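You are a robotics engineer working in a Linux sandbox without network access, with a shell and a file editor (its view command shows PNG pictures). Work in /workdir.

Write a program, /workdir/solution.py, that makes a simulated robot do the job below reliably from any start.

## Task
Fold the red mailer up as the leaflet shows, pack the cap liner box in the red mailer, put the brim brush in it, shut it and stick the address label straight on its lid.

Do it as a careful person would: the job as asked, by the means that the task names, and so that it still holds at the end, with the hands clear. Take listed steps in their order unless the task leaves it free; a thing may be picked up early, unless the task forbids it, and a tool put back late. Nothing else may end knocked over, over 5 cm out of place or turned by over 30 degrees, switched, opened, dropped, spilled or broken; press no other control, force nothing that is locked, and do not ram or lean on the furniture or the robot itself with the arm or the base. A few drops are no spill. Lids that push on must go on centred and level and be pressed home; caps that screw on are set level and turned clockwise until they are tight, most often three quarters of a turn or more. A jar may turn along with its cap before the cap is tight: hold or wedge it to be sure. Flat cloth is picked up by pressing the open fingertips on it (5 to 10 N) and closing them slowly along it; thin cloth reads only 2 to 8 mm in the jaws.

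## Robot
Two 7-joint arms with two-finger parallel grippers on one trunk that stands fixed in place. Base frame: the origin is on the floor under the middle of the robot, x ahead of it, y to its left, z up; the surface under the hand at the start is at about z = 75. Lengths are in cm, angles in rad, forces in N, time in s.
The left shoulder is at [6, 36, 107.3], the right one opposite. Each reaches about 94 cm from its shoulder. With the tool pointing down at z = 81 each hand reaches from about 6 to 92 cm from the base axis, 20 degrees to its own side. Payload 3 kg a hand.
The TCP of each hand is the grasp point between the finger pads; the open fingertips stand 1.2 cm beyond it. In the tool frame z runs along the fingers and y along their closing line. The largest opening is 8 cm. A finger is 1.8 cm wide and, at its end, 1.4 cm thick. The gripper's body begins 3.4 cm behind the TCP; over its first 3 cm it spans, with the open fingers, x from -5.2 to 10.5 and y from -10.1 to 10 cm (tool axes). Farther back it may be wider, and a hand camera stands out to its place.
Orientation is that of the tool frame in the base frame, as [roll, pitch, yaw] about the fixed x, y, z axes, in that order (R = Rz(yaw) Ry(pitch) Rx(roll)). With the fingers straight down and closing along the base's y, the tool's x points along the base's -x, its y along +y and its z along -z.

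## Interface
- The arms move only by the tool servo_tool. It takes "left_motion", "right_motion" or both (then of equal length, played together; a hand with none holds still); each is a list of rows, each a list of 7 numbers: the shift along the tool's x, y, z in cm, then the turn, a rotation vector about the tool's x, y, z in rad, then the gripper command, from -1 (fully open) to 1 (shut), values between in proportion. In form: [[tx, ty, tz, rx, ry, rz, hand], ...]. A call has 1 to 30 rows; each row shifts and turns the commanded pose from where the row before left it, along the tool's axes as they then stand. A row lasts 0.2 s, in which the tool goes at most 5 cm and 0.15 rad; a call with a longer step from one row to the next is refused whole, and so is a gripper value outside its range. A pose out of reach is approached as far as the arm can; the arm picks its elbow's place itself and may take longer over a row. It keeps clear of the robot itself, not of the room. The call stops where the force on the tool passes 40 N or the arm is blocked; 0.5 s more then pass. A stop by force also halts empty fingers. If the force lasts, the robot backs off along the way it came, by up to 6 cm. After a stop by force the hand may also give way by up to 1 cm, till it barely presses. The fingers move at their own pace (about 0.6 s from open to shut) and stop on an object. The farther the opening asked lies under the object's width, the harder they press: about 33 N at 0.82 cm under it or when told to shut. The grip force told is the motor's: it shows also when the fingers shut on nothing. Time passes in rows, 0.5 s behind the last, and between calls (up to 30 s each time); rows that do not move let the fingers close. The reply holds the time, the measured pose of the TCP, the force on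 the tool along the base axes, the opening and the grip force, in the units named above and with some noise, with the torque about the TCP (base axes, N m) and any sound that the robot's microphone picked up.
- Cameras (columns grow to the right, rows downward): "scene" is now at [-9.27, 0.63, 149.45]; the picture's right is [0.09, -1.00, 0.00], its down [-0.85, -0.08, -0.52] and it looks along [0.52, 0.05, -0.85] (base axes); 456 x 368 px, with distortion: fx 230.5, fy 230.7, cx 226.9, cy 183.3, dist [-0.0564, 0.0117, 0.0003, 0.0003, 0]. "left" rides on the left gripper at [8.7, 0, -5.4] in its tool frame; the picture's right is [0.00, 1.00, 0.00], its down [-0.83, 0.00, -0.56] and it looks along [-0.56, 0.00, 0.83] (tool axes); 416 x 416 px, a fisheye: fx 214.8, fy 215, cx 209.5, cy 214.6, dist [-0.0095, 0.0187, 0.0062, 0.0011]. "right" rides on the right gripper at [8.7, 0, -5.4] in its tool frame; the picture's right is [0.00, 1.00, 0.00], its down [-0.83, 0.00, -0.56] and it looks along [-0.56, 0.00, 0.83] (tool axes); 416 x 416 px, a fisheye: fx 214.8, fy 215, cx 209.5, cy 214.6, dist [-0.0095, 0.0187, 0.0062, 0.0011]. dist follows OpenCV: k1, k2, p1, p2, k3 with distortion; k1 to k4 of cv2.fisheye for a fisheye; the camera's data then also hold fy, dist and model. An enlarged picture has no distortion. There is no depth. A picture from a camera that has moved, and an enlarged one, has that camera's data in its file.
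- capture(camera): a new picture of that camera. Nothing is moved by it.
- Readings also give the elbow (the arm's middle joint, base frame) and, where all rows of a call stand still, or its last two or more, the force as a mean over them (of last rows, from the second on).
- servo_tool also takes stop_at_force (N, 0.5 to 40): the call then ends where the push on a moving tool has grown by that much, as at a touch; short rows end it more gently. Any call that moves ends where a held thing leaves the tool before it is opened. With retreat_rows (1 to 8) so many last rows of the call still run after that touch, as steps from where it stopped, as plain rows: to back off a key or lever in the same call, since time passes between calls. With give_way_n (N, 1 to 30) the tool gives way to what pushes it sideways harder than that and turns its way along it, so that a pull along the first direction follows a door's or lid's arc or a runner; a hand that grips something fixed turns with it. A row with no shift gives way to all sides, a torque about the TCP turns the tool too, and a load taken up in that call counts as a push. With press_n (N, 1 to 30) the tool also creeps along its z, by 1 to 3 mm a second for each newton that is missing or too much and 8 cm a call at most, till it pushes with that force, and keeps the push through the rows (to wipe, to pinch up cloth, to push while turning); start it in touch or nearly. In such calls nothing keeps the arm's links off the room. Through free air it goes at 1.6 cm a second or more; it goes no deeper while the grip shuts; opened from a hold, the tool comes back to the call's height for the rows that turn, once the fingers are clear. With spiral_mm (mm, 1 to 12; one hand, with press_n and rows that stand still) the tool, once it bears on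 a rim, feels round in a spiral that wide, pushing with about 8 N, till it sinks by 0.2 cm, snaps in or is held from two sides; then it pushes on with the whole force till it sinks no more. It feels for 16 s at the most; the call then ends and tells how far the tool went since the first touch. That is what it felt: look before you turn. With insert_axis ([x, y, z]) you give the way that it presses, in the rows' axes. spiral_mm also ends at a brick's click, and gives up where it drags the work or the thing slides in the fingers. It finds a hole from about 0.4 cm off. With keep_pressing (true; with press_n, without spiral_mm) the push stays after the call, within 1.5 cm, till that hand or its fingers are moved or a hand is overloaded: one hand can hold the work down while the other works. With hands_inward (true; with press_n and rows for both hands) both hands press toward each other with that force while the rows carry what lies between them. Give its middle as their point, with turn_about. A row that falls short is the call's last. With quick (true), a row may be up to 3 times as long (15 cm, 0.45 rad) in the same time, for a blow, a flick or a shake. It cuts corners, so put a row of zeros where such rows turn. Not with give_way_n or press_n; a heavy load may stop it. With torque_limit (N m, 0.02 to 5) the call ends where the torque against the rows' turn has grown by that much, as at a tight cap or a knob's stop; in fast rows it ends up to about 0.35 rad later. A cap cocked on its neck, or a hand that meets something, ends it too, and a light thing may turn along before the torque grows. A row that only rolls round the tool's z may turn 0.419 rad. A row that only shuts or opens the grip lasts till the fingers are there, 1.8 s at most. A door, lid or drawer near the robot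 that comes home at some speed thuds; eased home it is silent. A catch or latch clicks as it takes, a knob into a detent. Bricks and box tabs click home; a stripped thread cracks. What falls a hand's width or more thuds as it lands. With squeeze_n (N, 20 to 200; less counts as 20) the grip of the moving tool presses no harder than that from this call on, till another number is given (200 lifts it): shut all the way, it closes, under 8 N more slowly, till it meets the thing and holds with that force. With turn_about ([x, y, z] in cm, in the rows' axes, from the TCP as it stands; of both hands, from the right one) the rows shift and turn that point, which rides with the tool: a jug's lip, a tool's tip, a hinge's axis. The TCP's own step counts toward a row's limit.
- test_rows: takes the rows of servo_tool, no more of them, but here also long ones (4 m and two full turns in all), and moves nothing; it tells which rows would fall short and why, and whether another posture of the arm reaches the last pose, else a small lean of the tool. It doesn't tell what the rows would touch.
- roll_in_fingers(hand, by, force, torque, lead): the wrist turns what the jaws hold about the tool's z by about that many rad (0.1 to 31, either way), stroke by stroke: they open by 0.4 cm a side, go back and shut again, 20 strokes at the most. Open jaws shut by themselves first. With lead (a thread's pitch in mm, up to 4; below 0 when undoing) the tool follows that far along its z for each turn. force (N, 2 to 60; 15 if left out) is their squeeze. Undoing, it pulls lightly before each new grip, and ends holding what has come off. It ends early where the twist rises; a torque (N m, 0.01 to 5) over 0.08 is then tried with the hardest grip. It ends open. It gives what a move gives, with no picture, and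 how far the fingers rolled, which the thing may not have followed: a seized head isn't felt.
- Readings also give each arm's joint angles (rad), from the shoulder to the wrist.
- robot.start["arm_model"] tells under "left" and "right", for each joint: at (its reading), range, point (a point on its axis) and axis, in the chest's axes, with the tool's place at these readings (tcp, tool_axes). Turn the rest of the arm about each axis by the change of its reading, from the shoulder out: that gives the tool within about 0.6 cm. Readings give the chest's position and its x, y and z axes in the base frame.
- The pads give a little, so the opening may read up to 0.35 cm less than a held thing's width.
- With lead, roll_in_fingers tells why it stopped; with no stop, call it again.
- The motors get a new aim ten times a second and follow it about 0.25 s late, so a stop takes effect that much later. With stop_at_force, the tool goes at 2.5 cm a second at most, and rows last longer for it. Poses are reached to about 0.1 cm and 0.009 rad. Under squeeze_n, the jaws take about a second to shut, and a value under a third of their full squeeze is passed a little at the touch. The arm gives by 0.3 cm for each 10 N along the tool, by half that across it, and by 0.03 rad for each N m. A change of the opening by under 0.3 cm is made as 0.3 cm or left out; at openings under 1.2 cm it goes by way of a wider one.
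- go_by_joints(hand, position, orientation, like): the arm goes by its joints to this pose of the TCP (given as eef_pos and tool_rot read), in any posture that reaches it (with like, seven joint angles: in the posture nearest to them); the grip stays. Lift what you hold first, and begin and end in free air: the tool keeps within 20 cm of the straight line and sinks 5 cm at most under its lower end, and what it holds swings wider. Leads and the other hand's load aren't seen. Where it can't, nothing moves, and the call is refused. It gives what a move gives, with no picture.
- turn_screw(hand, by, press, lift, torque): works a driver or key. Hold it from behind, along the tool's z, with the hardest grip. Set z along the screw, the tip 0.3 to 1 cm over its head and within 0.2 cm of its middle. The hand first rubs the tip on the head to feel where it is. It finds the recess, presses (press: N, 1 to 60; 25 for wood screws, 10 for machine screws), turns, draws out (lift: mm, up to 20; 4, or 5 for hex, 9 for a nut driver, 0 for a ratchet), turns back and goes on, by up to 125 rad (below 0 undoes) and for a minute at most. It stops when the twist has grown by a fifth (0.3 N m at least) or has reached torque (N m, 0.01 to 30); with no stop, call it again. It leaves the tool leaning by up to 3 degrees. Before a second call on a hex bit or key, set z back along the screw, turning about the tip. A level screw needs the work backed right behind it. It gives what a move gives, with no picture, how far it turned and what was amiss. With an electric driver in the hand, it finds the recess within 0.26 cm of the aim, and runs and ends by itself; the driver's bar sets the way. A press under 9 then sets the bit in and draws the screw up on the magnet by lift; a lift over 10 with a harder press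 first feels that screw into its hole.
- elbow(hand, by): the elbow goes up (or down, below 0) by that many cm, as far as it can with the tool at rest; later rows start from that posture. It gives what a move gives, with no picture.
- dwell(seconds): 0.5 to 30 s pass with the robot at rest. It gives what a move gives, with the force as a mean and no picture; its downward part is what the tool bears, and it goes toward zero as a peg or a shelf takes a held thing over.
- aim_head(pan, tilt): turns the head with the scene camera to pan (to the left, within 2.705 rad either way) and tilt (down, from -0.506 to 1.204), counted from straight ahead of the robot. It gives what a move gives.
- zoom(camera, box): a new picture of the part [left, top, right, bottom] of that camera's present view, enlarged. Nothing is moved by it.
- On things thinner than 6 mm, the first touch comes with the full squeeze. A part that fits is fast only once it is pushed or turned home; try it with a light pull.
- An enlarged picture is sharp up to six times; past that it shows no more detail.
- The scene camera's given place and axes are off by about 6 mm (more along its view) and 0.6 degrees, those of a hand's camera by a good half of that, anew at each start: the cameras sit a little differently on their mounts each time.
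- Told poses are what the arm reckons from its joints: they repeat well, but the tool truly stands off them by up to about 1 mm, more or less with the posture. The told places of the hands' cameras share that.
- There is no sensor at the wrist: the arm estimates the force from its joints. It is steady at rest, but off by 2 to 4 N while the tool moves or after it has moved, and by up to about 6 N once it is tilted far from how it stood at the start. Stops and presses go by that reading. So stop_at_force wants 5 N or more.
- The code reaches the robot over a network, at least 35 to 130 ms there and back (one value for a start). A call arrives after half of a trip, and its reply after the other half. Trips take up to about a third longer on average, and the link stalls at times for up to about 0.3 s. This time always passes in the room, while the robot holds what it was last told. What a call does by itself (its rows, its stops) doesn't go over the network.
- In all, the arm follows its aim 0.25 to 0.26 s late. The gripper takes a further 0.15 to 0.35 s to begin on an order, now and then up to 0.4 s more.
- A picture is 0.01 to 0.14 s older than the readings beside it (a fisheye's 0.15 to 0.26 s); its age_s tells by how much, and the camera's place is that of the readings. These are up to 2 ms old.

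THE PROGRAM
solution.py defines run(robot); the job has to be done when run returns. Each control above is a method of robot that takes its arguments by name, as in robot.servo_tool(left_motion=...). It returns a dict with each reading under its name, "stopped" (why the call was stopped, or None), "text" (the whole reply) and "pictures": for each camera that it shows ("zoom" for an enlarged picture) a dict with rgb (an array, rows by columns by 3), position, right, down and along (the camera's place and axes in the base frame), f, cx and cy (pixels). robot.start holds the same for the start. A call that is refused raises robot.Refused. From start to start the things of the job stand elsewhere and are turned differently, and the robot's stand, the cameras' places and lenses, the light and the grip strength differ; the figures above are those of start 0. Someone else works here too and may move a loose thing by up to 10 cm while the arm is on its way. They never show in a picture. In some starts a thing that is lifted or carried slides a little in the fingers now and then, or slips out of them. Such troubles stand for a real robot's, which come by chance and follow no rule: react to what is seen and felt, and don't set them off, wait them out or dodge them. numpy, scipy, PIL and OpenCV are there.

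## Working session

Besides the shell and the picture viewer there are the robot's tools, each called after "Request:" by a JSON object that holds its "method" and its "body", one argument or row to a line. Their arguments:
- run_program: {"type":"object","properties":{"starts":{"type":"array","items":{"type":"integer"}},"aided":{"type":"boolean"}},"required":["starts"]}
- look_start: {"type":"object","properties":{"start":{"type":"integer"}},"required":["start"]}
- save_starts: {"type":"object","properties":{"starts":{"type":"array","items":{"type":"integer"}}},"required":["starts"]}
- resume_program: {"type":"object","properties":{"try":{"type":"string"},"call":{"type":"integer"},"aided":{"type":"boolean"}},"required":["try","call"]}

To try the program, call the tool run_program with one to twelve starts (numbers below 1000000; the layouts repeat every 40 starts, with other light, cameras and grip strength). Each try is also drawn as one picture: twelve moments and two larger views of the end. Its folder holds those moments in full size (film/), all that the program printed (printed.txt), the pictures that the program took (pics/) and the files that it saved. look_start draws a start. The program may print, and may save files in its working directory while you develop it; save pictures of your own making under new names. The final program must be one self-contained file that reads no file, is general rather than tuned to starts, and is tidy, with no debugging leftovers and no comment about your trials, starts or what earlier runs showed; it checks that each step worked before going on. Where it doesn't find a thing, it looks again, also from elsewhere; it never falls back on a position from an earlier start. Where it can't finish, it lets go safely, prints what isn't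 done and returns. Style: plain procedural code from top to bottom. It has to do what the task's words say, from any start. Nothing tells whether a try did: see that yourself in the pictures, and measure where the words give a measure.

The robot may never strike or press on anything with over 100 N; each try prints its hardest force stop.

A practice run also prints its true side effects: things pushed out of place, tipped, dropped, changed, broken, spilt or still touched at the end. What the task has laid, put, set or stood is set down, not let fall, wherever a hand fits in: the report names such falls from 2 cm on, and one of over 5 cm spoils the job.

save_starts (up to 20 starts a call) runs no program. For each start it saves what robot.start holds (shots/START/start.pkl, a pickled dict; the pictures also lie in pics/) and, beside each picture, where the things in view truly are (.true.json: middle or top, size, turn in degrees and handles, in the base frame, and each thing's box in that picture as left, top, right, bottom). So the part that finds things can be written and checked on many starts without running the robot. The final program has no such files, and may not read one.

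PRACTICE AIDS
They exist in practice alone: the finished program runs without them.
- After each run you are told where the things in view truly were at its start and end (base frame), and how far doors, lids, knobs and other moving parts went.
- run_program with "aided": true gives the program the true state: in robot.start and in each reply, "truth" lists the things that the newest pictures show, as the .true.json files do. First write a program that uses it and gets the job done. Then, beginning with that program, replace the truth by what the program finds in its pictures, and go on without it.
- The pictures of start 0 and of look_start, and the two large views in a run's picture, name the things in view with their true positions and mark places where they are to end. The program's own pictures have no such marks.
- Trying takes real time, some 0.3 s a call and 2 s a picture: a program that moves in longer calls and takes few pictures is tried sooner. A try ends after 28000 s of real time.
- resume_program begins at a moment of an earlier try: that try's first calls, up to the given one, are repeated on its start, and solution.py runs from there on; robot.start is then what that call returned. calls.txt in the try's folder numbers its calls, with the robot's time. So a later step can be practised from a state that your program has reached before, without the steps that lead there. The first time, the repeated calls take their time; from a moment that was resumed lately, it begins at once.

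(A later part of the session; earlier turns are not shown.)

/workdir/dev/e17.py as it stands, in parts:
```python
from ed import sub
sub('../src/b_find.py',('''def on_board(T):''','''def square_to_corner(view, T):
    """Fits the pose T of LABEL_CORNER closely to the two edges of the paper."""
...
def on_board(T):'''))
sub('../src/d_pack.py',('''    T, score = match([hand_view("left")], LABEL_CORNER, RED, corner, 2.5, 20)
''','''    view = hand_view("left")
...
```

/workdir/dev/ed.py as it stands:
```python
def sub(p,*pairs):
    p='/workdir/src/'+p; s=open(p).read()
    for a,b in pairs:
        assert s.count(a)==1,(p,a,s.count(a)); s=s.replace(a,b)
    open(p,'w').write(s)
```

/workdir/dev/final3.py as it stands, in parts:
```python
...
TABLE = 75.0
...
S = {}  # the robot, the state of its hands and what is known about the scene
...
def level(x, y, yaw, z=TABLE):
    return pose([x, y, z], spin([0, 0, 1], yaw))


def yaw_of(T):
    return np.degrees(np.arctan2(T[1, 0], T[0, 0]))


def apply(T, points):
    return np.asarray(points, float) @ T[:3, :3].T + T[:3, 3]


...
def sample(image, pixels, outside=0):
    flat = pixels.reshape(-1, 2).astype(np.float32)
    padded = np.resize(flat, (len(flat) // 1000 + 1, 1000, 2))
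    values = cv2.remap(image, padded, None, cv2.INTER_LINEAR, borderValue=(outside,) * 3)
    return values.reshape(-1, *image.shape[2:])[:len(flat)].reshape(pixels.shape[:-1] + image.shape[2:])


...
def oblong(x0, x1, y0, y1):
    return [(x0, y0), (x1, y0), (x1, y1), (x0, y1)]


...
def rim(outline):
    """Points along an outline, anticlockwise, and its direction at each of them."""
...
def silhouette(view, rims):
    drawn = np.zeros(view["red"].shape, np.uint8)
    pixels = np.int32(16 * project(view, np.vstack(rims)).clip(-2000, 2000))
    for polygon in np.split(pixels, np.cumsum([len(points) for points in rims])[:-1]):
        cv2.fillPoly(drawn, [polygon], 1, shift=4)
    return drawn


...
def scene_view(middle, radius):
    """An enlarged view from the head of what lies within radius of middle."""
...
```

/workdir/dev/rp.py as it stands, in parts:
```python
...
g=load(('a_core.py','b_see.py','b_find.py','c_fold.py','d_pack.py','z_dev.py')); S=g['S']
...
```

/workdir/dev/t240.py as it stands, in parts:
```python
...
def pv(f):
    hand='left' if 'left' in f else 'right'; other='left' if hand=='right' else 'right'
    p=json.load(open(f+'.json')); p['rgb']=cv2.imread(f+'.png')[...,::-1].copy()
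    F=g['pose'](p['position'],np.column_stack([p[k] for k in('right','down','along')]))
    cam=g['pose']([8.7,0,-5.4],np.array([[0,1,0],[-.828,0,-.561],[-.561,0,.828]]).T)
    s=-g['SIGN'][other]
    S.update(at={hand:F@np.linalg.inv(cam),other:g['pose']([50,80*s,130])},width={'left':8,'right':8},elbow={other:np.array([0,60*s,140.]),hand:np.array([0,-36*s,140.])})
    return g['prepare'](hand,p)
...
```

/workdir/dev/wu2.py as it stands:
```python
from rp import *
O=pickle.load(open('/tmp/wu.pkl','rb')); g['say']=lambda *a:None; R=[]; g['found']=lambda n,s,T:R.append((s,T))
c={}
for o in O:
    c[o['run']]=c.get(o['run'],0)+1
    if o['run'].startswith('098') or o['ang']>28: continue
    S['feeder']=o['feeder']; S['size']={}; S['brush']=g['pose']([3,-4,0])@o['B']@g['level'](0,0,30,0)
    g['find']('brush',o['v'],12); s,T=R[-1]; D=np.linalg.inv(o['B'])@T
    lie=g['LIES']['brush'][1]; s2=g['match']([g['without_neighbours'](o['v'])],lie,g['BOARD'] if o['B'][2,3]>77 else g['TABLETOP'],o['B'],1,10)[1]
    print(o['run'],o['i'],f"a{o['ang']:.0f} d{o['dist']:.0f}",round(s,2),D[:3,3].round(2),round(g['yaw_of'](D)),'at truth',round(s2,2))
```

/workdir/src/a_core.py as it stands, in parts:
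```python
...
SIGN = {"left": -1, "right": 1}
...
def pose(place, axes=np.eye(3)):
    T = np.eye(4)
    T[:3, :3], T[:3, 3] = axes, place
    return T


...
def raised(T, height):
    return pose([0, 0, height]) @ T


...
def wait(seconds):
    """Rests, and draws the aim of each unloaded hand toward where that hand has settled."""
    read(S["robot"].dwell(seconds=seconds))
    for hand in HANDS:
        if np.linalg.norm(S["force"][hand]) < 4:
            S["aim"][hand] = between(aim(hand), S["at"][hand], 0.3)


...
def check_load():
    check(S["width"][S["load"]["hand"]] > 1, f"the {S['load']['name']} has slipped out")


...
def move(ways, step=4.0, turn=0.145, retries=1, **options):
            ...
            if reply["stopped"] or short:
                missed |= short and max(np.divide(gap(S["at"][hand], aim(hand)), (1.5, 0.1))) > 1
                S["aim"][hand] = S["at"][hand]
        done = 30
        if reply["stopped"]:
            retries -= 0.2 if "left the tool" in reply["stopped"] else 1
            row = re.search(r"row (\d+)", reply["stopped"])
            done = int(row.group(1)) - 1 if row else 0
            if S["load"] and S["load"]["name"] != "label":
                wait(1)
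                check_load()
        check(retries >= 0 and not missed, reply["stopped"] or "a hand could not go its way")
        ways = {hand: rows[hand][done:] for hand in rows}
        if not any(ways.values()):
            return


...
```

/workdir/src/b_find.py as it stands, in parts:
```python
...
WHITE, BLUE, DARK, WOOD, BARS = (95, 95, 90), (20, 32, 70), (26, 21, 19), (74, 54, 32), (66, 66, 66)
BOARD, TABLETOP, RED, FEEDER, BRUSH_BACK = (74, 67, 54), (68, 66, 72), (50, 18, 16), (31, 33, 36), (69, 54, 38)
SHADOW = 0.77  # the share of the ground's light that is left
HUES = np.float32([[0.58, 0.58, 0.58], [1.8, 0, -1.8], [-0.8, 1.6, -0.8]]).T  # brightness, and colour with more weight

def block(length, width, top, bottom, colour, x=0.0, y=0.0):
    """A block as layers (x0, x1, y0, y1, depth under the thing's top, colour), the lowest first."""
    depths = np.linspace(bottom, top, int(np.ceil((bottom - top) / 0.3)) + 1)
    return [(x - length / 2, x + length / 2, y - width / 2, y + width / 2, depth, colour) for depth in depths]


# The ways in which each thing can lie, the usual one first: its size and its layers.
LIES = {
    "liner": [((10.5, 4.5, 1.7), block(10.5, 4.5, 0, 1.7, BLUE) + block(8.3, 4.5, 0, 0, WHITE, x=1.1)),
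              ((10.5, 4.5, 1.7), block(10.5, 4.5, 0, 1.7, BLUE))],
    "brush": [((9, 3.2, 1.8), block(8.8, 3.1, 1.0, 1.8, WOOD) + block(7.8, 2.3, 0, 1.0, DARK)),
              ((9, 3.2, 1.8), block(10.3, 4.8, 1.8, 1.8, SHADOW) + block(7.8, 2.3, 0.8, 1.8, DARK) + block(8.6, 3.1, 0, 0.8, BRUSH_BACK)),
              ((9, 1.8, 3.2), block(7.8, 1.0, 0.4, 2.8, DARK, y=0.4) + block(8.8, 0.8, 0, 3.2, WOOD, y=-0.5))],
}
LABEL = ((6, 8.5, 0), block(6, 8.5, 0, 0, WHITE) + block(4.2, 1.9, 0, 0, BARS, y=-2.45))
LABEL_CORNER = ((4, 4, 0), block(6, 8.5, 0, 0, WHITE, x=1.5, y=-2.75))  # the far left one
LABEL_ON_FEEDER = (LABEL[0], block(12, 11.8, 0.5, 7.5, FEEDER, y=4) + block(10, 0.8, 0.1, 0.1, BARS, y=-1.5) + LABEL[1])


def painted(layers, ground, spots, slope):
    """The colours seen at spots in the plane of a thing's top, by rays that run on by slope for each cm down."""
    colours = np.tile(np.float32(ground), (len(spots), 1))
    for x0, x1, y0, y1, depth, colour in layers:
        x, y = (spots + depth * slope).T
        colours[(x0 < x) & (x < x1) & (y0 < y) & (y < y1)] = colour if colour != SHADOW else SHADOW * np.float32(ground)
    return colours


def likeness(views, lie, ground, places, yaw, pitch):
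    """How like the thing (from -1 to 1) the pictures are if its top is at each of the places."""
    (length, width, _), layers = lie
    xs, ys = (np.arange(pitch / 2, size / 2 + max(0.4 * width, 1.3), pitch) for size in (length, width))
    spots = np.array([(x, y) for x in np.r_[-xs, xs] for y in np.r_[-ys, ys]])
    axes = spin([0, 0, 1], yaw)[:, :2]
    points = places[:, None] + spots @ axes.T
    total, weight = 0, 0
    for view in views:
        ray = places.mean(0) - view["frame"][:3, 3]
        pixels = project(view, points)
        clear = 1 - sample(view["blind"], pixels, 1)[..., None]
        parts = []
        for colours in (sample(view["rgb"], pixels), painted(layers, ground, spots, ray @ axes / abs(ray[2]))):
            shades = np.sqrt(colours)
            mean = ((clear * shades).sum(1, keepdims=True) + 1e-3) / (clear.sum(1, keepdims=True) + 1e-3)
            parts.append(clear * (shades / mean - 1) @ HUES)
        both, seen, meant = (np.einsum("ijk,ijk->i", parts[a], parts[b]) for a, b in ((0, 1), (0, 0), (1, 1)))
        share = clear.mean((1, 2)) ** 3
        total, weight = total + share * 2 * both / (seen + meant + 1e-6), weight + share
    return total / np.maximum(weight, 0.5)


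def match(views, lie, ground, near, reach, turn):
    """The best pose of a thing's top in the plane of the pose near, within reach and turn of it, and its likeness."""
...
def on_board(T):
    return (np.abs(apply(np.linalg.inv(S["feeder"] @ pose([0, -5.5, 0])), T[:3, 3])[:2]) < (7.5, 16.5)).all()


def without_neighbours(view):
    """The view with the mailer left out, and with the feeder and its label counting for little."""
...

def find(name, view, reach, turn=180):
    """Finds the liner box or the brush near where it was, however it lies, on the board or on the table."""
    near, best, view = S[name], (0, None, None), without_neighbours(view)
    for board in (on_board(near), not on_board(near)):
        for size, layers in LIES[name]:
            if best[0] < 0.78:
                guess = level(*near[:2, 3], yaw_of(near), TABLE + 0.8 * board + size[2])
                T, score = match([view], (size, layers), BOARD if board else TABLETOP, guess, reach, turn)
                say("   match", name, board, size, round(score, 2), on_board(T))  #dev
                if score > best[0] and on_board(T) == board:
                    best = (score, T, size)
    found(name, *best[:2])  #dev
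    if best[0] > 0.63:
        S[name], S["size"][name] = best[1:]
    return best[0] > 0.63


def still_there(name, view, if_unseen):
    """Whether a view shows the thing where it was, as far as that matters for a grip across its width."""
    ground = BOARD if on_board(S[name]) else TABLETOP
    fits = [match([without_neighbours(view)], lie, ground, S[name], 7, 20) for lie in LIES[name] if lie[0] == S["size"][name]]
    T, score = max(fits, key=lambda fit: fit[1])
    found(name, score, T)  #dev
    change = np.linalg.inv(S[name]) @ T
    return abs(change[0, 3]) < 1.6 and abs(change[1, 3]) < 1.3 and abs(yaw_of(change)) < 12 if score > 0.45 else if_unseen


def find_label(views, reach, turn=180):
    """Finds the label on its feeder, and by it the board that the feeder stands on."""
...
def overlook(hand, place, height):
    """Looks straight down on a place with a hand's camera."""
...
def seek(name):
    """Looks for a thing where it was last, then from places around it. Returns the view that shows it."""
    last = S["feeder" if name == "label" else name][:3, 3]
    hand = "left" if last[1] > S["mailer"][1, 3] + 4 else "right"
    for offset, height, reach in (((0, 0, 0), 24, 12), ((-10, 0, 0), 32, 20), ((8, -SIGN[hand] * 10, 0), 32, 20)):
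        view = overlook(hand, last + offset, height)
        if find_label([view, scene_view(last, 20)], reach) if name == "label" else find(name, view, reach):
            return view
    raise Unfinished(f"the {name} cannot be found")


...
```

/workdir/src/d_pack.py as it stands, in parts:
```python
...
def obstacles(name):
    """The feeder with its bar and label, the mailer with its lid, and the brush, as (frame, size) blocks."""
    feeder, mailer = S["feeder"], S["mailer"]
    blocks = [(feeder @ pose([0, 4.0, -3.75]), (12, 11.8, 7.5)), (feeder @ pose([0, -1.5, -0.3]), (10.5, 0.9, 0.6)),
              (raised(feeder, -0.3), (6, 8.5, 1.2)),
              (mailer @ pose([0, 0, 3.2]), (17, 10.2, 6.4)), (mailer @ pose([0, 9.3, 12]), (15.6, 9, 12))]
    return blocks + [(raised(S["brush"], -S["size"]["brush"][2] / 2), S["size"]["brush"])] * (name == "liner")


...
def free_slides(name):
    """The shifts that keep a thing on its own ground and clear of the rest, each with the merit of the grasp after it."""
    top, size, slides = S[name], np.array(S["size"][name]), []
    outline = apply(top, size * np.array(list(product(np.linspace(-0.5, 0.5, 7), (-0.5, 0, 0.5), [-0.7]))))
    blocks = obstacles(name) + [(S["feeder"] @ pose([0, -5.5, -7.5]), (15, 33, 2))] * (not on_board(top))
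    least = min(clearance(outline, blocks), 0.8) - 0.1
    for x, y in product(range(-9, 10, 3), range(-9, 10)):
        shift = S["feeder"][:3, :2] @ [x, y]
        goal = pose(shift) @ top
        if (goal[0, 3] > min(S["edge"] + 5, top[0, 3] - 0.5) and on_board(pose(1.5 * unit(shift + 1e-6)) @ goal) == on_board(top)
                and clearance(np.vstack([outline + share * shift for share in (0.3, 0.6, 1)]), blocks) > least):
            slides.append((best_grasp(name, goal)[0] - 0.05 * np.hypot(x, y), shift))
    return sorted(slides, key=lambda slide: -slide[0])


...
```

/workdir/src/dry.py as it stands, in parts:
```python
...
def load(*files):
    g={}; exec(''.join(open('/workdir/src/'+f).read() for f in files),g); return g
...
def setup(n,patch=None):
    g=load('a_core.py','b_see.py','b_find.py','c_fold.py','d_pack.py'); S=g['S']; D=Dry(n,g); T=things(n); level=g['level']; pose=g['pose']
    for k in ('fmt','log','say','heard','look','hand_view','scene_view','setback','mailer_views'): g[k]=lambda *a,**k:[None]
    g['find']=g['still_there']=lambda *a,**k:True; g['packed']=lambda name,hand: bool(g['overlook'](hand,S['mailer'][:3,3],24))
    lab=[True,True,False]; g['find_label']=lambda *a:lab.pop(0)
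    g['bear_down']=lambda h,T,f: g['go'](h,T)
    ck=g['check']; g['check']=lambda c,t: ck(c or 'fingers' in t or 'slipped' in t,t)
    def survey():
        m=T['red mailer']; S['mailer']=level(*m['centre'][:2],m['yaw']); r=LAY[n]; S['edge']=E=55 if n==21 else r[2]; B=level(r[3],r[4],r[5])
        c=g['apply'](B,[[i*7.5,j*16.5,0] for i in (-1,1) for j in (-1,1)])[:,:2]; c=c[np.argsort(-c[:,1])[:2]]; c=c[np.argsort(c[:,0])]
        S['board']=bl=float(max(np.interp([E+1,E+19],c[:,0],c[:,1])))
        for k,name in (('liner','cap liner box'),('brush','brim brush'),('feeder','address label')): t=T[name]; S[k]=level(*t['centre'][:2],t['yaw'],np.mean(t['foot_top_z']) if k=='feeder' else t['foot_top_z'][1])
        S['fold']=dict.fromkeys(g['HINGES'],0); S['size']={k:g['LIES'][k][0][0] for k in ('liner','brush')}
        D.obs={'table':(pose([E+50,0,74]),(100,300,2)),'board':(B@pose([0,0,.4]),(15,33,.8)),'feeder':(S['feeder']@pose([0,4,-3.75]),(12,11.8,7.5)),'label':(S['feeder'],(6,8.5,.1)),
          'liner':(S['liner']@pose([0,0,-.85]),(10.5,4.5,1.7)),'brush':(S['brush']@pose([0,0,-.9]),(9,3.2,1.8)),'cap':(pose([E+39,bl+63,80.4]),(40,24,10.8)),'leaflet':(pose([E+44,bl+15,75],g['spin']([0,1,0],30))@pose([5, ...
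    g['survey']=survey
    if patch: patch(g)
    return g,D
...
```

```bash
cd /workdir/dev; python - <<'E'
from ed import sub
sub('b_find.py',
('''def painted(layers, ground, spots, slope):
    """The colours seen at spots in the plane of a thing's top, by rays that run on by slope for each cm down."""
    colours = np.tile(np.float32(ground), (len(spots), 1))
    for x0, x1, y0, y1, depth, colour in layers:
        x, y = (spots + depth * slope).T
        colours[(x0 < x) & (x < x1) & (y0 < y) & (y < y1)] = colour if colour != SHADOW else SHADOW * np.float32(ground)
    return colours
''','''def painted(layers, spots, slope):
    """What is seen at spots in the plane of a thing's top, by rays that run on by slope for each cm down.

    Returns the thing's own colours and the share of the ground's colour.
    """
    colours = np.tile(np.float32([0, 0, 0, 1]), (len(spots), 1))
    for x0, x1, y0, y1, depth, colour in layers:
        x, y = (spots + depth * slope).T
        colours[(x0 < x) & (x < x1) & (y0 < y) & (y < y1)] = (0, 0, 0, SHADOW) if colour == SHADOW else (*colour, 0)
    return colours[:, :3], colours[:, 3:]
'''),
('''    """How like the thing (from -1 to 1) the pictures are if its top is at each of the places."""
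''','''    """How like the thing (from -1 to 1) the pictures are if its top is at each of the places.

    ground is the colour of what it lies on, or a picture of that.
    """
'''),
('''        parts = []
        for colours in (sample(view["rgb"], pixels), painted(layers, ground, spots, ray @ axes / abs(ray[2]))):
            shades = np.sqrt(colours)
''','''        beneath = sample(ground, pixels, 1) if np.ndim(ground) == 3 else np.float32(ground)
        own, bare = painted(layers, spots, ray @ axes / abs(ray[2]))
        parts = []
        for colours in (sample(view["rgb"], pixels), own + bare * beneath):
            shades = np.sqrt(colours / beneath)
'''),
('''def find(name, view, reach, turn=180):
    """Finds the liner box or the brush near where it was, however it lies, on the board or on the table."""
    near, best, view = S[name], (0, None, None), without_neighbours(view)
    for board in (on_board(near), not on_board(near)):
        for size, layers in LIES[name]:
            if best[0] < 0.78:
                guess = level(*near[:2, 3], yaw_of(near), TABLE + 0.8 * board + size[2])
                T, score = match([view], (size, layers), BOARD if board else TABLETOP, guess, reach, turn)
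                say("   match", name, board, size, round(score, 2), on_board(T))  #dev
                if score > best[0] and on_board(T) == board:
                    best = (score, T, size)
''','''def bare_ground(view):
    """What a view would show of the table and the board with nothing on them."""
    edge = rim(oblong(-7.5, 7.5, -22, 11))[0]
    board = silhouette(view, [apply(S["feeder"], edge - [0, 0, depth]) for depth in (7.5, 8.3)])
    return cv2.GaussianBlur(np.float32([TABLETOP, BOARD])[board], (0, 0), 1.2)


def find(name, view, reach, turn=180):
    """Finds the liner box or the brush near where it was, however it lies, on the board or on the table."""
    best, view, ground = (0, None, None), without_neighbours(view), bare_ground(view)
    for size, layers in LIES[name]:
        if best[0] < 0.78:
            T = S[name]
            for span in ((reach, turn), (1, 0)):
                guess = level(*T[:2, 3], yaw_of(T), TABLE + 0.8 * on_board(T) + size[2])
                T, score = match([view], (size, layers), ground, guess, *span)
            say("   match", name, size, round(score, 2), on_board(T))  #dev
            if score > best[0]:
                best = (score, T, size)
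'''),
('''    ground = BOARD if on_board(S[name]) else TABLETOP
    fits = [match([without_neighbours(view)], lie, ground, S[name], 7, 20) for lie in LIES[name] if lie[0] == S["size"][name]]
''','''    view, ground = without_neighbours(view), bare_ground(view)
    fits = [match([view], lie, ground, S[name], 7, 20) for lie in LIES[name] if lie[0] == S["size"][name]]
'''))
E
python t240.py; python wu2.py
```

```text
True [ 65.67487531 -14.36446475  83.3       ] -87.5
   match brush (9, 3.2, 1.8) 0.26 True
   match brush (9, 3.2, 1.8) 0.72 True
   match brush (9, 1.8, 3.2) 0.5 True
True [ 54.26501574 -15.32291265  77.6       ] 111.50000000000001 4.131934404373169
   match brush (9, 3.2, 1.8) 0.35 True
   match brush (9, 3.2, 1.8) 0.6 True
   match brush (9, 1.8, 3.2) 0.45 True
False [ 50. -13.  75.] 0.0 4.171485424041748
   match brush (9, 3.2, 1.8) 0.41 False
   match brush (9, 3.2, 1.8) 0.62 True
   match brush (9, 1.8, 3.2) 0.5 True
False [ 50. -13.  75.] 0.0 7.34468674659729
   match brush (9, 3.2, 1.8) 0.44 False
   match brush (9, 3.2, 1.8) 0.69 True
   match brush (9, 1.8, 3.2) 0.53 False
True [ 50.2  -12.96  77.6 ] -69.5 6.818520784378052
094_start48 364 a25 d42 0.79 [-0.1   0.12  0.  ] -2 at truth 0.79
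094_start48 378 a7 d29 0.76 [-0.02 -0.03  0.  ] -1 at truth 0.76
094_start48 395 a25 d42 0.79 [-0.12  0.07  0.  ] 180 at truth 0.79
094_start48 409 a7 d29 0.78 [-0.24 -0.03  0.  ] 1 at truth 0.78
094_start48 426 a25 d42 0.77 [-0.15  0.05  0.  ] 0 at truth 0.77
094_start48 440 a8 d29 0.75 [-0.22 -0.02  0.  ] -180 at truth 0.74
094_start48 445 a28 d20 0.7 [-0.38 -0.11  0.  ] 0 at truth 0.7
104_start204 438 a25 d42 0.76 [0.02 0.19 0.  ] 176 at truth 0.76
104_start204 452 a7 d30 0.72 [-0.05  0.18  0.  ] -1 at truth 0.72
105_start206 512 a12 d28 0.69 [-0.13 -0.13  0.  ] -180 at truth 0.69
105_start206 516 a10 d36 0.74 [-0.08 -0.22  0.  ] 0 at truth 0.74
105_start206 520 a25 d40 0.65 [-0.24 -0.02  0.  ] 180 at truth 0.65
```

```bash
cd /workdir/dev; cat > t240b.py <<'E'
from t240 import *
V=[pv(f'../runs/110_start240/pics/{n}_right') for n in(820,824,828)]
F=g['level'](65.67,-14.36,-87.5,83.3); B=g['level'](50.2,-12.96,-69.5,77.6)
O=[dict(v=v,B=B,feeder=F,run='240') for v in V]+[o for o in pickle.load(open('/tmp/wu.pkl','rb')) if not o['run'].startswith('098') and o['ang']<28]
ims=[]
for o in O:
    v,B=o['v'],o['B']; S['feeder']=o['feeder']=g['level'](*o['feeder'][:2,3],g['yaw_of'](o['feeder']),83.3)
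    def col(F,pts): return np.median(g['sample'](v['rgb'],g['project'](v,g['apply'](F,pts))),0)
    top=col(B,[(x,y,0) for x in np.linspace(-3.5,3.5,9) for y in(-.8,0,.8)])
    board=col(o['feeder'],[(x,y,-7.5) for x in(-6,-3,0,3,6) for y in(-8,-10,-20)])
    table=col(o['feeder'],[(x,y,-8.3) for x in(-11,11) for y in(-8,-10,-14,-20)])
    print(o['run'],'top/board',(top/board).round(2),'table/board',(table/board).round(2),board.round())
    G=g['bare_ground'](v); w=dict(v,rgb=v['rgb']/G); 
    a=np.arange(-7,7,.07); Y,X=np.meshgrid(-a[30:-30],a,indexing='ij'); px=g['project'](v,g['apply'](B,np.stack([X,Y,0*X],-1)))
    sh=np.sqrt(g['sample'](w['rgb'],px)); h=(sh/sh.mean((0,1))-1)@g['HUES']
    ims.append(np.vstack([(128+500*h[...,k]).clip(0,255) for k in range(3)]))
print('model',np.divide(g['BRUSH_BACK'],g['BOARD']).round(2),np.divide(g['TABLETOP'],g['BOARD']).round(2))
cv2.imwrite('v.png',np.hstack([ims[i] for i in(0,1,2,4,9,11,12,14)]).astype(np.uint8))
E
python t240b.py
```

```text
240 top/board [0.94 0.8  0.72] table/board [0.84 0.94 1.32] [55. 50. 40.]
240 top/board [0.93 0.8  0.7 ] table/board [0.82 0.91 1.29] [60. 55. 44.]
240 top/board [0.95 0.83 0.75] table/board [0.8  0.87 1.21] [66. 61. 49.]
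094_start48 top/board [0.81 0.71 0.64] table/board [0.85 0.94 1.32] [64. 63. 51.]
094_start48 top/board [inf inf inf] table/board [nan nan nan] [0. 0. 0.]
094_start48 top/board [0.81 0.71 0.64] table/board [0.85 0.93 1.34] [67. 65. 53.]
094_start48 top/board [inf inf inf] table/board [inf inf inf] [0. 0. 0.]
094_start48 top/board [0.82 0.71 0.66] table/board [0.85 0.94 1.34] [65. 64. 52.]
094_start48 top/board [inf inf inf] table/board [inf inf inf] [0. 0. 0.]
094_start48 top/board [inf inf inf] table/board [inf inf inf] [0. 0. 0.]
104_start204 top/board [0.97 0.87 0.8 ] table/board [0.95 1.05 1.45] [88. 74. 55.]
104_start204 top/board [inf inf inf] table/board [inf inf inf] [0. 0. 0.]
105_start206 top/board [0.93 0.82 0.74] table/board [0.94 1.03 1.41] [93. 84. 68.]
105_start206 top/board [0.95 0.82 0.73] table/board [0.91 1.   1.39] [87. 78. 62.]
105_start206 top/board [0.91 0.81 0.74] table/board [0.9  0.98 1.34] [103.  93.  76.]
model [0.93 0.81 0.7 ] [0.92 0.99 1.33]/workdir/dev/t240b.py:12: RuntimeWarning: divide by zero encountered in divide
  print(o['run'],'top/board',(top/board).round(2),'table/board',(table/board).round(2),board.round())
/workdir/dev/t240b.py:12: RuntimeWarning: invalid value encountered in divide
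  print(o['run'],'top/board',(top/board).round(2),'table/board',(table/board).round(2),board.round())
```

View /workdir/dev/v.png

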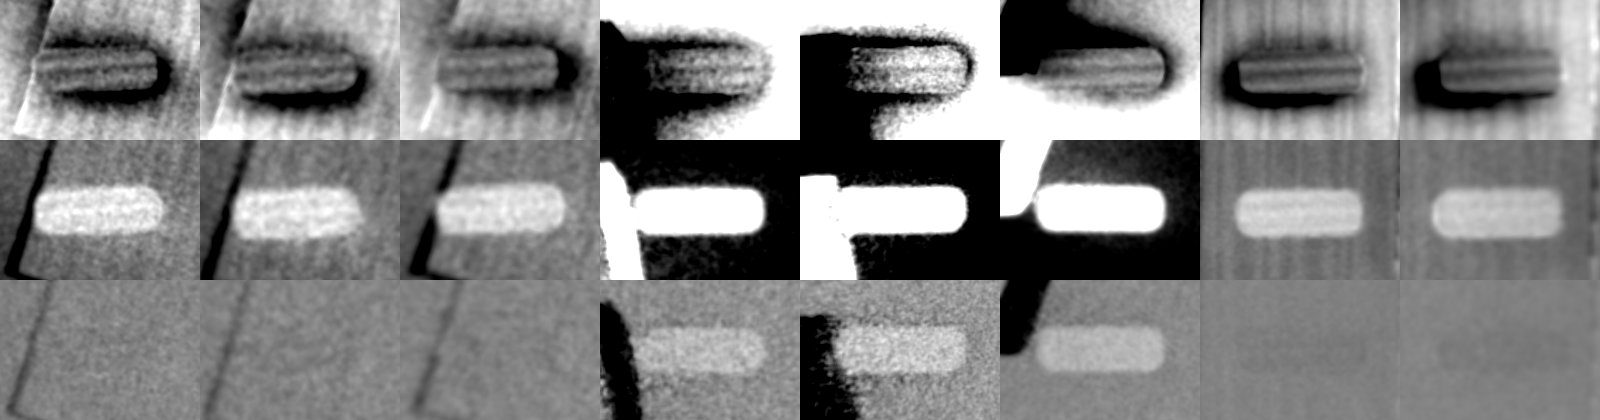

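```bash
cd /workdir/dev; cat > t240c.py <<'E'
from t240 import *
g['say']=lambda *a:None
V=[pv(f'../runs/110_start240/pics/{n}_right') for n in(820,824,828)]
F=g['level'](65.67,-14.36,-87.5,83.3); B=g['level'](50.2,-12.96,-69.5,77.6)
O=[dict(v=v,B=B,feeder=F,run='240') for v in V]+[o for o in pickle.load(open('/tmp/wu.pkl','rb')) if not o['run'].startswith('098') and o['ang']<28]
N=pickle.load(open('/tmp/set1.pkl','rb'))
def inside(o,n): return (np.abs(g['apply'](np.linalg.inv(o['mailer']),o['things'][n][0][:3,3])[:2])<(8,5)).all()
N=[o for o in N if inside(o,'brush')][::5]
for o in N:
    for k in('rgb','red','blind'): o['v'][k]=o['v'][k].astype(np.float32)
H0=g['HUES'].copy()
def prep(v,band):
    G=g['bare_ground'](v); w=g['without_neighbours'](v)
    if band:
        e=np.float32(np.abs(cv2.morphologyEx(G[...,2],cv2.MORPH_GRADIENT,np.ones((5,5))))>8)
        w['blind']=np.maximum(w['blind'],band*e)
    return w,G
blk=g['block']
for name,light,band,sh in(('old',1,0,1),('l.4',.4,0,1),('l.4 b',.4,.6,1),('l.2 b',.2,.6,1),('l.2 b nosh',.2,.6,0)):
    g['HUES']=H0*np.float32([light,1,1]); lie=g['LIES']['brush'][1]; lie=(lie[0],lie[1][(0 if sh else 1):])
    P=[]
    for o in O:
        S['feeder']=g['level'](*o['feeder'][:2,3],g['yaw_of'](o['feeder']),83.3); w,G=prep(o['v'],band)
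        P.append(g['match']([w],lie,G,o['B'],1,10)[1])
    Q=[]
    for o in N:
        S['feeder']=o['feeder']; w,G=prep(o['v'],band); c=o['v']['frame'][:3,3]
        Q.append(g['match']([w],lie,G,g['level'](c[0],c[1],0,77.2),12,180)[1])
    print(name,np.round(P,2),'neg',np.sort(np.round(Q,2))[::-1][:10],len(Q),flush=True)
E
timeout 570 python t240c.py
```

```text
old [0.6  0.62 0.69 0.79 0.76 0.79 0.78 0.77 0.74 0.7  0.76 0.72 0.69 0.74
 0.65] neg [0.46 0.43 0.4  0.36 0.36 0.23 0.23 0.21 0.19 0.19] 22
l.4 [0.73 0.78 0.77 0.91 0.9  0.91 0.92 0.9  0.91 0.89 0.89 0.89 0.84 0.85
 0.78] neg [0.49 0.46 0.42 0.36 0.36 0.28 0.26 0.23 0.23 0.23] 22
l.4 b [0.76 0.8  0.8  0.91 0.9  0.91 0.92 0.9  0.91 0.89 0.89 0.89 0.84 0.85
 0.78] neg [0.47 0.46 0.42 0.36 0.36 0.28 0.26 0.23 0.23 0.23] 22
l.2 b [0.79 0.84 0.83 0.93 0.93 0.93 0.94 0.93 0.94 0.93 0.92 0.93 0.88 0.88
 0.82] neg [0.47 0.47 0.42 0.36 0.36 0.3  0.3  0.3  0.26 0.25] 22
l.2 b nosh [0.78 0.83 0.81 0.93 0.92 0.93 0.93 0.92 0.93 0.93 0.91 0.92 0.86 0.87
 0.8 ] neg [0.47 0.47 0.42 0.37 0.36 0.29 0.29 0.29 0.25 0.25] 22
```

```bash
cd /workdir/dev; cat > t240d.py <<'E'
from t240 import *
import sys
g['say']=lambda *a:None
A=pickle.load(open('/tmp/set1.pkl','rb'))
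def inside(o,n): return (np.abs(g['apply'](np.linalg.inv(o['mailer']),o['things'][n][0][:3,3])[:2])<(8,5)).all()
def f32(o): return dict(o['v'],**{k:o['v'][k].astype(np.float32) for k in('rgb','red','blind')})
H0=g['HUES'].copy()
n=sys.argv[1]
def vis(o):
    B,tilt,fresh=o['things'][n]; v=o['v']; d=B[:3,3]-v['frame'][:3,3]
    return fresh and not inside(o,n) and tilt<10 and B[2,3]<78 and np.hypot(*d[:2])<14
Pos=[o for o in A if vis(o)]; Neg=[o for o in A if inside(o,n)][::7]
print(len(Pos),len(Neg))
for light in(1,.5,.3):
    g['HUES']=H0*np.float32([light,1,1]); P=[];E=[];Q=[]
    for o in Pos:
        S['feeder']=o['feeder']; v=f32(o); B=o['things'][n][0]
        T,s=g['match']([g['without_neighbours'](v)],g['LIES'][n][0],g['bare_ground'](v),B,1,10); P.append(s); D=np.linalg.inv(B)@T; E.append([*D[:2,3],g['yaw_of'](D)])
    for o in Neg:
        S['feeder']=o['feeder']; v=f32(o); c=v['frame'][:3,3]
        Q.append([g['match']([g['without_neighbours'](v)],lie,g['bare_ground'](v),g['level'](c[0],c[1],0,75.4+lie[0][2]),12,180)[1] for lie in g['LIES'][n]])
    print(n,light,'pos',np.sort(np.round(P,2))[:8],np.median(P).round(2),'err',np.mean(E,0).round(2),np.std(E,0).round(2),np.abs(E).max(0).round(2),'neg',np.sort(np.round(Q,2),0)[::-1][:4].T.tolist(),flush=True)
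E
(timeout 570 python t240d.py liner > /tmp/a.txt &  timeout 570 python t240d.py brush > /tmp/b.txt; wait); cat /tmp/a.txt /tmp/b.txt
```

```text
123 34
liner 1 pos [0.68 0.7  0.71 0.71 0.72 0.72 0.72 0.72] 0.79 err [-0.07 -0.05  0.15] [0.09 0.12 0.79] [0.28 0.36 2.5 ] neg [[0.41999998688697815, 0.4099999964237213, 0.4000000059604645, 0.38999998569488525], [0.28999999165534973, 0.2800000011920929, 0.23000000417232513, 0.23000000417232513]]
liner 0.5 pos [0.66 0.66 0.68 0.68 0.68 0.68 0.68 0.68] 0.79 err [-0.09 -0.09 -0.16] [0.11 0.14 1.17] [0.32 0.56 6.  ] neg [[0.3199999928474426, 0.3100000023841858, 0.30000001192092896, 0.28999999165534973], [0.25999999046325684, 0.1899999976158142, 0.1899999976158142, 0.17000000178813934]]
141 16
brush 1 pos [0.61 0.81 0.82 0.83 0.83 0.83 0.83 0.84] 0.87 err [-0.02 -0.05 -0.02] [0.24 0.14 0.76] [2.08 0.4  4.5 ] neg [[0.3799999952316284, 0.3700000047683716, 0.3499999940395355, 0.3199999928474426], [0.47999998927116394, 0.4300000071525574, 0.4000000059604645, 0.3799999952316284], [0.4300000071525574, 0.4099999964237213, 0.36000001430511475, 0.3400000035762787]]
brush 0.5 pos [0.51 0.72 0.73 0.74 0.74 0.74 0.74 0.74] 0.77 err [-0.02 -0.08 -0.25] [0.22 0.14 1.  ] [2.08 0.36 4.  ] neg [[0.27000001072883606, 0.25999999046325684, 0.23000000417232513, 0.23000000417232513], [0.5299999713897705, 0.46000000834465027, 0.4099999964237213, 0.3700000047683716], [0.44999998807907104, 0.4300000071525574, 0.4000000059604645, 0.33000001311302185]]
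brush 0.3 pos [0.4  0.59 0.6  0.61 0.61 0.61 0.61 0.62] 0.66 err [-0.02 -0.12 -0.24] [0.22 0.14 1.2 ] [2.08 0.4  6.  ] neg [[0.3799999952316284, 0.28999999165534973, 0.25, 0.2199999988079071], [0.550000011920929, 0.4699999988079071, 0.41999998688697815, 0.3700000047683716], [0.49000000953674316, 0.44999998807907104, 0.41999998688697815, 0.3499999940395355]]
```

```bash
cd /workdir/dev; python - <<'E'
from ed import sub
sub('b_find.py',
('''SHADOW = 0.77  # the share of the ground's light that is left
''',''),
('''# The ways in which each thing can lie, the usual one first: its size and its layers.
''','''# The ways in which each thing can lie, the usual one first: its size, its layers and how much brightness counts.
'''),
('''block(8.3, 4.5, 0, 0, WHITE, x=1.1)),''','''block(8.3, 4.5, 0, 0, WHITE, x=1.1), 1),'''),
('''block(10.5, 4.5, 0, 1.7, BLUE))],''','''block(10.5, 4.5, 0, 1.7, BLUE), 1)],'''),
('''block(7.8, 2.3, 0, 1.0, DARK)),''','''block(7.8, 2.3, 0, 1.0, DARK), 1),'''),
('''block(10.3, 4.8, 1.8, 1.8, SHADOW) + block(7.8, 2.3, 0.8, 1.8, DARK) + block(8.6, 3.1, 0, 0.8, BRUSH_BACK)),''','''block(7.8, 2.3, 0.8, 1.8, DARK) + block(8.6, 3.1, 0, 0.8, BRUSH_BACK), 0.25),'''),
('''WOOD, y=-0.5))],''','''WOOD, y=-0.5), 1)],'''),
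('''BARS, y=-2.45))''','''BARS, y=-2.45), 1)'''),
('''x=1.5, y=-2.75))''','''x=1.5, y=-2.75), 1)'''),
('''+ LABEL[1])''','''+ LABEL[1], 1)'''),
('''    """What is seen at spots in the plane of a thing's top, by rays that run on by slope for each cm down.

    Returns the thing's own colours and the share of the ground's colour.
    """
    colours = np.tile(np.float32([0, 0, 0, 1]), (len(spots), 1))
''','''    """The colours seen at spots in the plane of a thing's top, by rays that run on by slope for each cm down; 0 for the ground."""
    colours = np.zeros((len(spots), 3), np.float32)
'''),
(''' = (0, 0, 0, SHADOW) if colour == SHADOW else (*colour, 0)
    return colours[:, :3], colours[:, 3:]
''',''' = colour
    return colours
'''),
('''    (length, width, _), layers = lie
''','''    (length, width, _), layers, brightness = lie
'''),
('''        own, bare = painted(''','''        own = painted('''),
('''own + bare * beneath):''','''np.where(own > 0, own, beneath)):'''),
('''(shades / mean - 1) @ HUES)''','''(shades / mean - 1) @ (HUES * np.float32([brightness, 1, 1])))'''),
('''    for size, layers in LIES[name]:
        if best[0] < 0.78:
            T = S[name]
''','''    for lie in LIES[name]:
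        if best[0] < 0.78:
            T, size = S[name], lie[0]
'''),
('''match([view], (size, layers), ground, guess, *span)''','''match([view], lie, ground, guess, *span)'''),
('''    """Looks for a thing where it was last, then from places around it. Returns the view that shows it."""
    last = S["feeder" if name == "label" else name][:3, 3]
    hand = "left" if last[1] > S["mailer"][1, 3] + 4 else "right"
    for offset, height, reach in (((0, 0, 0), 24, 12), ((-10, 0, 0), 32, 20), ((8, -SIGN[hand] * 10, 0), 32, 20)):
        view = overlook(hand, last + offset, height)
        if find_label([view, scene_view(last, 20)], reach) if name == "label" else find(name, view, reach):
            return view
''','''    """Looks for a thing where it was last, then around that place, then all along the table. Returns the view that shows it."""
    key, mailer = "feeder" if name == "label" else name, S["mailer"][1, 3]
    last = S[key][:3, 3]
    places = [last, last + [-8, 0, 0], last + [8, 0, 0]] + [[S["edge"] + 13, mailer + y, last[2]] for y in (-34, -16, 2, 20)]
    for number, place in enumerate(places):
        height, reach = (32, 20) if number else (24, 12)
        view = overlook("left" if place[1] > mailer + 4 else "right", place, height)
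        S[key] = pose(place, S[key][:3, :3])
        if find_label([view, scene_view(place, 20)], reach) if name == "label" else find(name, view, reach):
            return view
'''))
sub('a_core.py',
('''            if S["load"] and S["load"]["name"] != "label":
                wait(1)
                check_load()
''','''        if any(map(loaded, ways)) and S["load"]["name"] != "label":
            check_load()
'''))
sub('d_pack.py',
('''    """The feeder with its bar and label, the mailer with its lid, and the brush, as (frame, size) blocks."""''',
'''    """The feeder with its bar and label, the mailer with its lid, the board and the brush, as (frame, size) blocks."""'''),
('''    return blocks + [(raised(S["brush"]''','''    blocks += [(feeder @ pose([0, -5.5, -7.5]), (15, 33, 2))] * (not on_board(S[name]))
    return blocks + [(raised(S["brush"]'''),
('''    blocks = obstacles(name) + [(S["feeder"] @ pose([0, -5.5, -7.5]), (15, 33, 2))] * (not on_board(top))
''','''    blocks = obstacles(name)
'''))
E
python t240.py; python wu2.py; cd ..; grep -h -A4 "STOP.*left the tool" runs/09*/log.txt runs/10*/log.txt | cut -c1-170 | grep -B3 -A1 slipped | head -60
```

```text
True [ 65.67487531 -14.36446475  83.3       ] -87.5
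   match brush (9, 3.2, 1.8) 0.26 True
   match brush (9, 3.2, 1.8) 0.88 True
True [ 54.16 -15.48  77.6 ] -67.5 2.894773483276367
   match brush (9, 3.2, 1.8) 0.35 True
   match brush (9, 3.2, 1.8) 0.74 True
   match brush (9, 1.8, 3.2) 0.45 True
True [ 50.2  -13.04  77.6 ] -66.5 3.650939702987671
   match brush (9, 3.2, 1.8) 0.41 False
   match brush (9, 3.2, 1.8) 0.79 True
True [ 50.09562925 -13.03682019  77.6       ] 112.5 7.034948825836182
   match brush (9, 3.2, 1.8) 0.44 False
   match brush (9, 3.2, 1.8) 0.77 True
   match brush (9, 1.8, 3.2) 0.53 False
True [ 50.28 -13.    77.6 ] 114.5 8.701188087463379
094_start48 364 a25 d42 0.92 [-0.08  0.09  0.  ] 0 at truth 0.92
094_start48 378 a7 d29 0.92 [ 0.09 -0.04  0.  ] -180 at truth 0.92
094_start48 395 a25 d42 0.92 [-0.12  0.07  0.  ] -180 at truth 0.92
094_start48 409 a7 d29 0.93 [-0.11 -0.02  0.  ] 0 at truth 0.93
094_start48 426 a25 d42 0.92 [-0.15  0.09  0.  ] -180 at truth 0.92
094_start48 440 a8 d29 0.92 [-0.06 -0.03  0.  ] 0 at truth 0.92
094_start48 445 a28 d20 0.92 [-0.23 -0.06  0.  ] -180 at truth 0.92
104_start204 438 a25 d42 0.9 [0.02 0.19 0.  ] -2 at truth 0.9
104_start204 452 a7 d30 0.91 [-0.06  0.16  0.  ] 178 at truth 0.91
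105_start206 512 a12 d28 0.84 [-0.04 -0.22  0.  ] -179 at truth 0.84
105_start206 516 a10 d36 0.86 [ 0.03 -0.18  0.  ] -179 at truth 0.86
105_start206 520 a25 d40 0.78 [-0.13 -0.13  0.  ] -179 at truth 0.78
[wing] #262 L[-3.6,5.4,19.1] f[1,2,-1] w0.27 R[3.9,2.7,12.0] f[2,-3,2] w0.0 d[0.04,0.01]0.5 tilt2 Rw=158 
--
  STOP 351 stopped in row 9 (right hand): the held thing left the tool; the commanded pose is now the measured one
SETBACK #352 the brush has slipped out check_load:154 < move:209 < go:217 < travel:235
[state] #352 L[-31.2,-1.8,26.0] f[1,-2,0] w8.01 R[7.7,-1.3,11.9] f[-1,-0,-3] w0.0 d[-0.05,-0.13]-0.1 
--
  look #370 q0.96 e[0.1,0.0]0 Lf=89(-10) 
--
  STOP 373 stopped in row 6 (right hand): the held thing left the tool; the commanded pose is now the measured one
SETBACK #374 the liner has slipped out check_load:154 < move:209 < go:217 < place:1555
[state] #374 L[-31.0,-4.5,26.1] f[1,-3,1] w7.99 R[42.4,4.7,10.3] f[3,-0,1] w0.0 d[0.10,-0.11]0.0 
--
  look #202 q0.97 e[0.1,0.1]-0 
--
  STOP 380 stopped in row 6 (left hand): the held thing left the tool; the commanded pose is now the measured one
SETBACK #381 the brush has slipped out check_load:154 < move:209 < go:217 < place:1555
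[state] #381 L[33.8,-5.1,10.6] f[1,-2,1] w0.0 R[68.4,-8.1,28.0] f[1,1,-1] w8.0 d[-0.01,0.00]-0.2 
--
  look #399 q0.98 e[-0.0,-0.0]0 Lf=89(-9) 
--
  STOP 380 stopped in row 6 (left hand): the held thing left the tool; the commanded pose is now the measured one
SETBACK #381 the brush has slipped out check_load:154 < move:209 < go:217 < place:1603
[state] #381 L[33.8,-5.1,10.6] f[1,-2,1] w0.0 R[68.4,-8.1,28.0] f[1,1,-1] w8.0 d[-0.01,0.00]-0.2 
--
  look #399 q0.98 e[-0.0,-0.0]0 Lf=89(-9) 
--
  STOP 380 stopped in row 6 (left hand): the held thing left the tool; the commanded pose is now the measured one
SETBACK #381 the brush has slipped out check_load:154 < move:209 < go:217 < place:1603
[state] #381 L[33.8,-5.1,10.6] f[1,-2,1] w0.0 R[68.4,-8.1,28.0] f[1,1,-1] w8.0 d[-0.01,0.00]-0.2 
--
  look #399 q0.98 e[-0.0,-0.0]0 Lf=89(-9) 
--
  STOP 380 stopped in row 6 (left hand): the held thing left the tool; the commanded pose is now the measured one
SETBACK #381 the brush has slipped out check_load:154 < move:209 < go:217 < place:1603
[state] #381 L[33.8,-5.1,10.6] f[1,-2,1] w0.0 R[68.4,-8.1,28.0] f[1,1,-1] w8.0 d[-0.01,0.00]-0.2 
--
--
  STOP 351 stopped in row 9 (right hand): the held thing left the tool; the commanded pose is now the measured one
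--- resumed
SETBACK #352 the brush has slipped out check_load:154 < move:209 < go:217 < travel:235
[state] #352 L[-31.2,-1.8,26.0] f[1,-2,0] w8.01 R[7.7,-1.3,11.9] f[-1,-0,-3] w0.0 d[-0.05,-0.13]-0.1 
--
  look #220 q0.96 e[0.2,0.0]-1 tuck=1 
--
  STOP 344 stopped in row 5 (right hand): the held thing left the tool; the commanded pose is now the measured one
SETBACK #345 the liner has slipped out check_load:154 < move:209 < go:217 < place:1608
[state] #345 L[-28.7,-12.3,26.0] f[1,-0,1] w8.0 R[38.9,33.1,9.0] f[-1,0,-2] w0.0 d[0.16,-0.09]-0.0 
--
  look #363 q0.97 e[0.1,0.1]-0 Lf=89(-9) Rf=89(-9) 
--
  STOP 380 stopped in row 11 (right hand): the held thing left the tool; the commanded pose is now the measured one
SETBACK #381 the liner has slipped out check_load:154 < move:209 < go:217 < travel:235
[state] #381 L[-28.7,-12.5,26.0] f[1,-0,1] w8.0 R[21.2,-0.7,12.7] f[-0,0,1] w0.0 d[0.15,-0.09]0.1 
--
  look #220 q0.96 e[0.2,0.0]-1 tuck=1 
--
  STOP 344 stopped in row 5 (right hand): the held thing left the tool; the commanded pose is now the measured one
SETBACK #345 the liner has slipped out check_load:154 < move:209 < go:217 < place:2062
[state] #345 L[-28.7,-12.4,26.0] f[1,0,0] w8.0 R[39.0,33.1,9.0] f[-3,-2,-2] w0.0 d[0.16,-0.09]-0.0 
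--
```

```bash
cd /workdir; ls runs/110_start240/pics | grep png | tr '\n' ' ' | cut -c1-2500; grep -n "go_by" runs/110_start240/calls.txt
```

```text
000_left.png 000_right.png 000_scene.png 004_left.png 005_right.png 006_zoom.png 009_left.png 010_right.png 011_zoom.png 015_left.png 016_right.png 017_zoom.png 022_right.png 023_zoom.png 027_left.png 028_right.png 029_zoom.png 035_left.png 036_right.png 037_zoom.png 046_left.png 047_right.png 048_zoom.png 084_left.png 085_right.png 086_zoom.png 099_left.png 100_right.png 101_zoom.png 112_left.png 113_right.png 114_zoom.png 127_left.png 128_right.png 129_zoom.png 132_left.png 133_right.png 134_zoom.png 140_left.png 141_right.png 142_zoom.png 149_left.png 150_right.png 151_zoom.png 154_left.png 155_right.png 156_zoom.png 162_left.png 163_right.png 164_zoom.png 167_left.png 168_right.png 169_zoom.png 182_left.png 183_right.png 184_zoom.png 198_left.png 199_right.png 200_zoom.png 203_left.png 204_right.png 205_zoom.png 211_left.png 212_right.png 213_zoom.png 217_left.png 218_right.png 219_zoom.png 232_left.png 233_right.png 234_zoom.png 246_left.png 247_right.png 248_zoom.png 267_left.png 268_right.png 269_zoom.png 273_left.png 274_right.png 275_zoom.png 279_left.png 280_right.png 281_zoom.png 298_left.png 299_right.png 300_zoom.png 304_left.png 305_right.png 306_zoom.png 309_left.png 310_right.png 311_zoom.png 315_left.png 316_right.png 317_zoom.png 334_left.png 335_right.png 336_zoom.png 340_left.png 341_right.png 342_zoom.png 345_left.png 346_right.png 347_zoom.png 352_left.png 353_right.png 354_zoom.png 360_left.png 361_right.png 362_zoom.png 365_left.png 366_right.png 367_zoom.png 372_left.png 373_right.png 374_zoom.png 392_left.png 393_right.png 394_zoom.png 397_left.png 398_right.png 399_zoom.png 402_left.png 403_right.png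 404_zoom.png 408_left.png 409_right.png 411_zoom.png 456_left.png 457_right.png 458_zoom.png 462_left.png 463_right.png 464_zoom.png 467_left.png 468_right.png 469_zoom.png 473_left.png 474_right.png 475_zoom.png 519_left.png 520_right.png 521_zoom.png 524_left.png 525_right.png 526_zoom.png 530_left.png 531_right.png 532_zoom.png 536_left.png 537_right.png 538_zoom.png 582_left.png 583_right.png 584_zoom.png 587_left.png 588_right.png 589_zoom.png 592_left.png 593_right.png 594_zoom.png 598_left.png 599_right.png 600_zoom.png 624_left.png 625_right.png 626_zoom.png 637_left.png 638_right.png 639_zoom.png 642_left.png 643_right.png 644_zoom.png 648_left.png 649_right.png 650_zoom.png 659_left.png 660_right.png 661_zoom.png 665_left.png 666_right.png 667_zoom.png 674_left.png 675_right.png 676_zoom.png 686_left.png 687_right.png 688_z
100:100 175.7 s go_by_joints
101:101 178.3 s go_by_joints
256:256 431.5 s go_by_joints
257:257 434.1 s go_by_joints
290:290 485.8 s go_by_joints
291:291 488.3 s go_by_joints
345:345 559.9 s go_by_joints
346:346 562.1 s go_by_joints
406:406 681.0 s go_by_joints
407:407 683.5 s go_by_joints
466:466 798.4 s go_by_joints
467:467 800.9 s go_by_joints
526:526 916.4 s go_by_joints
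527:527 918.8 s go_by_joints
655:655 1149.3 s go_by_joints
656:656 1152.6 s go_by_joints
736:736 1294.7 s go_by_joints
737:737 1298.0 s go_by_joints
776:776 1399.9 s go_by_joints
777:777 1403.8 s go_by_joints
```

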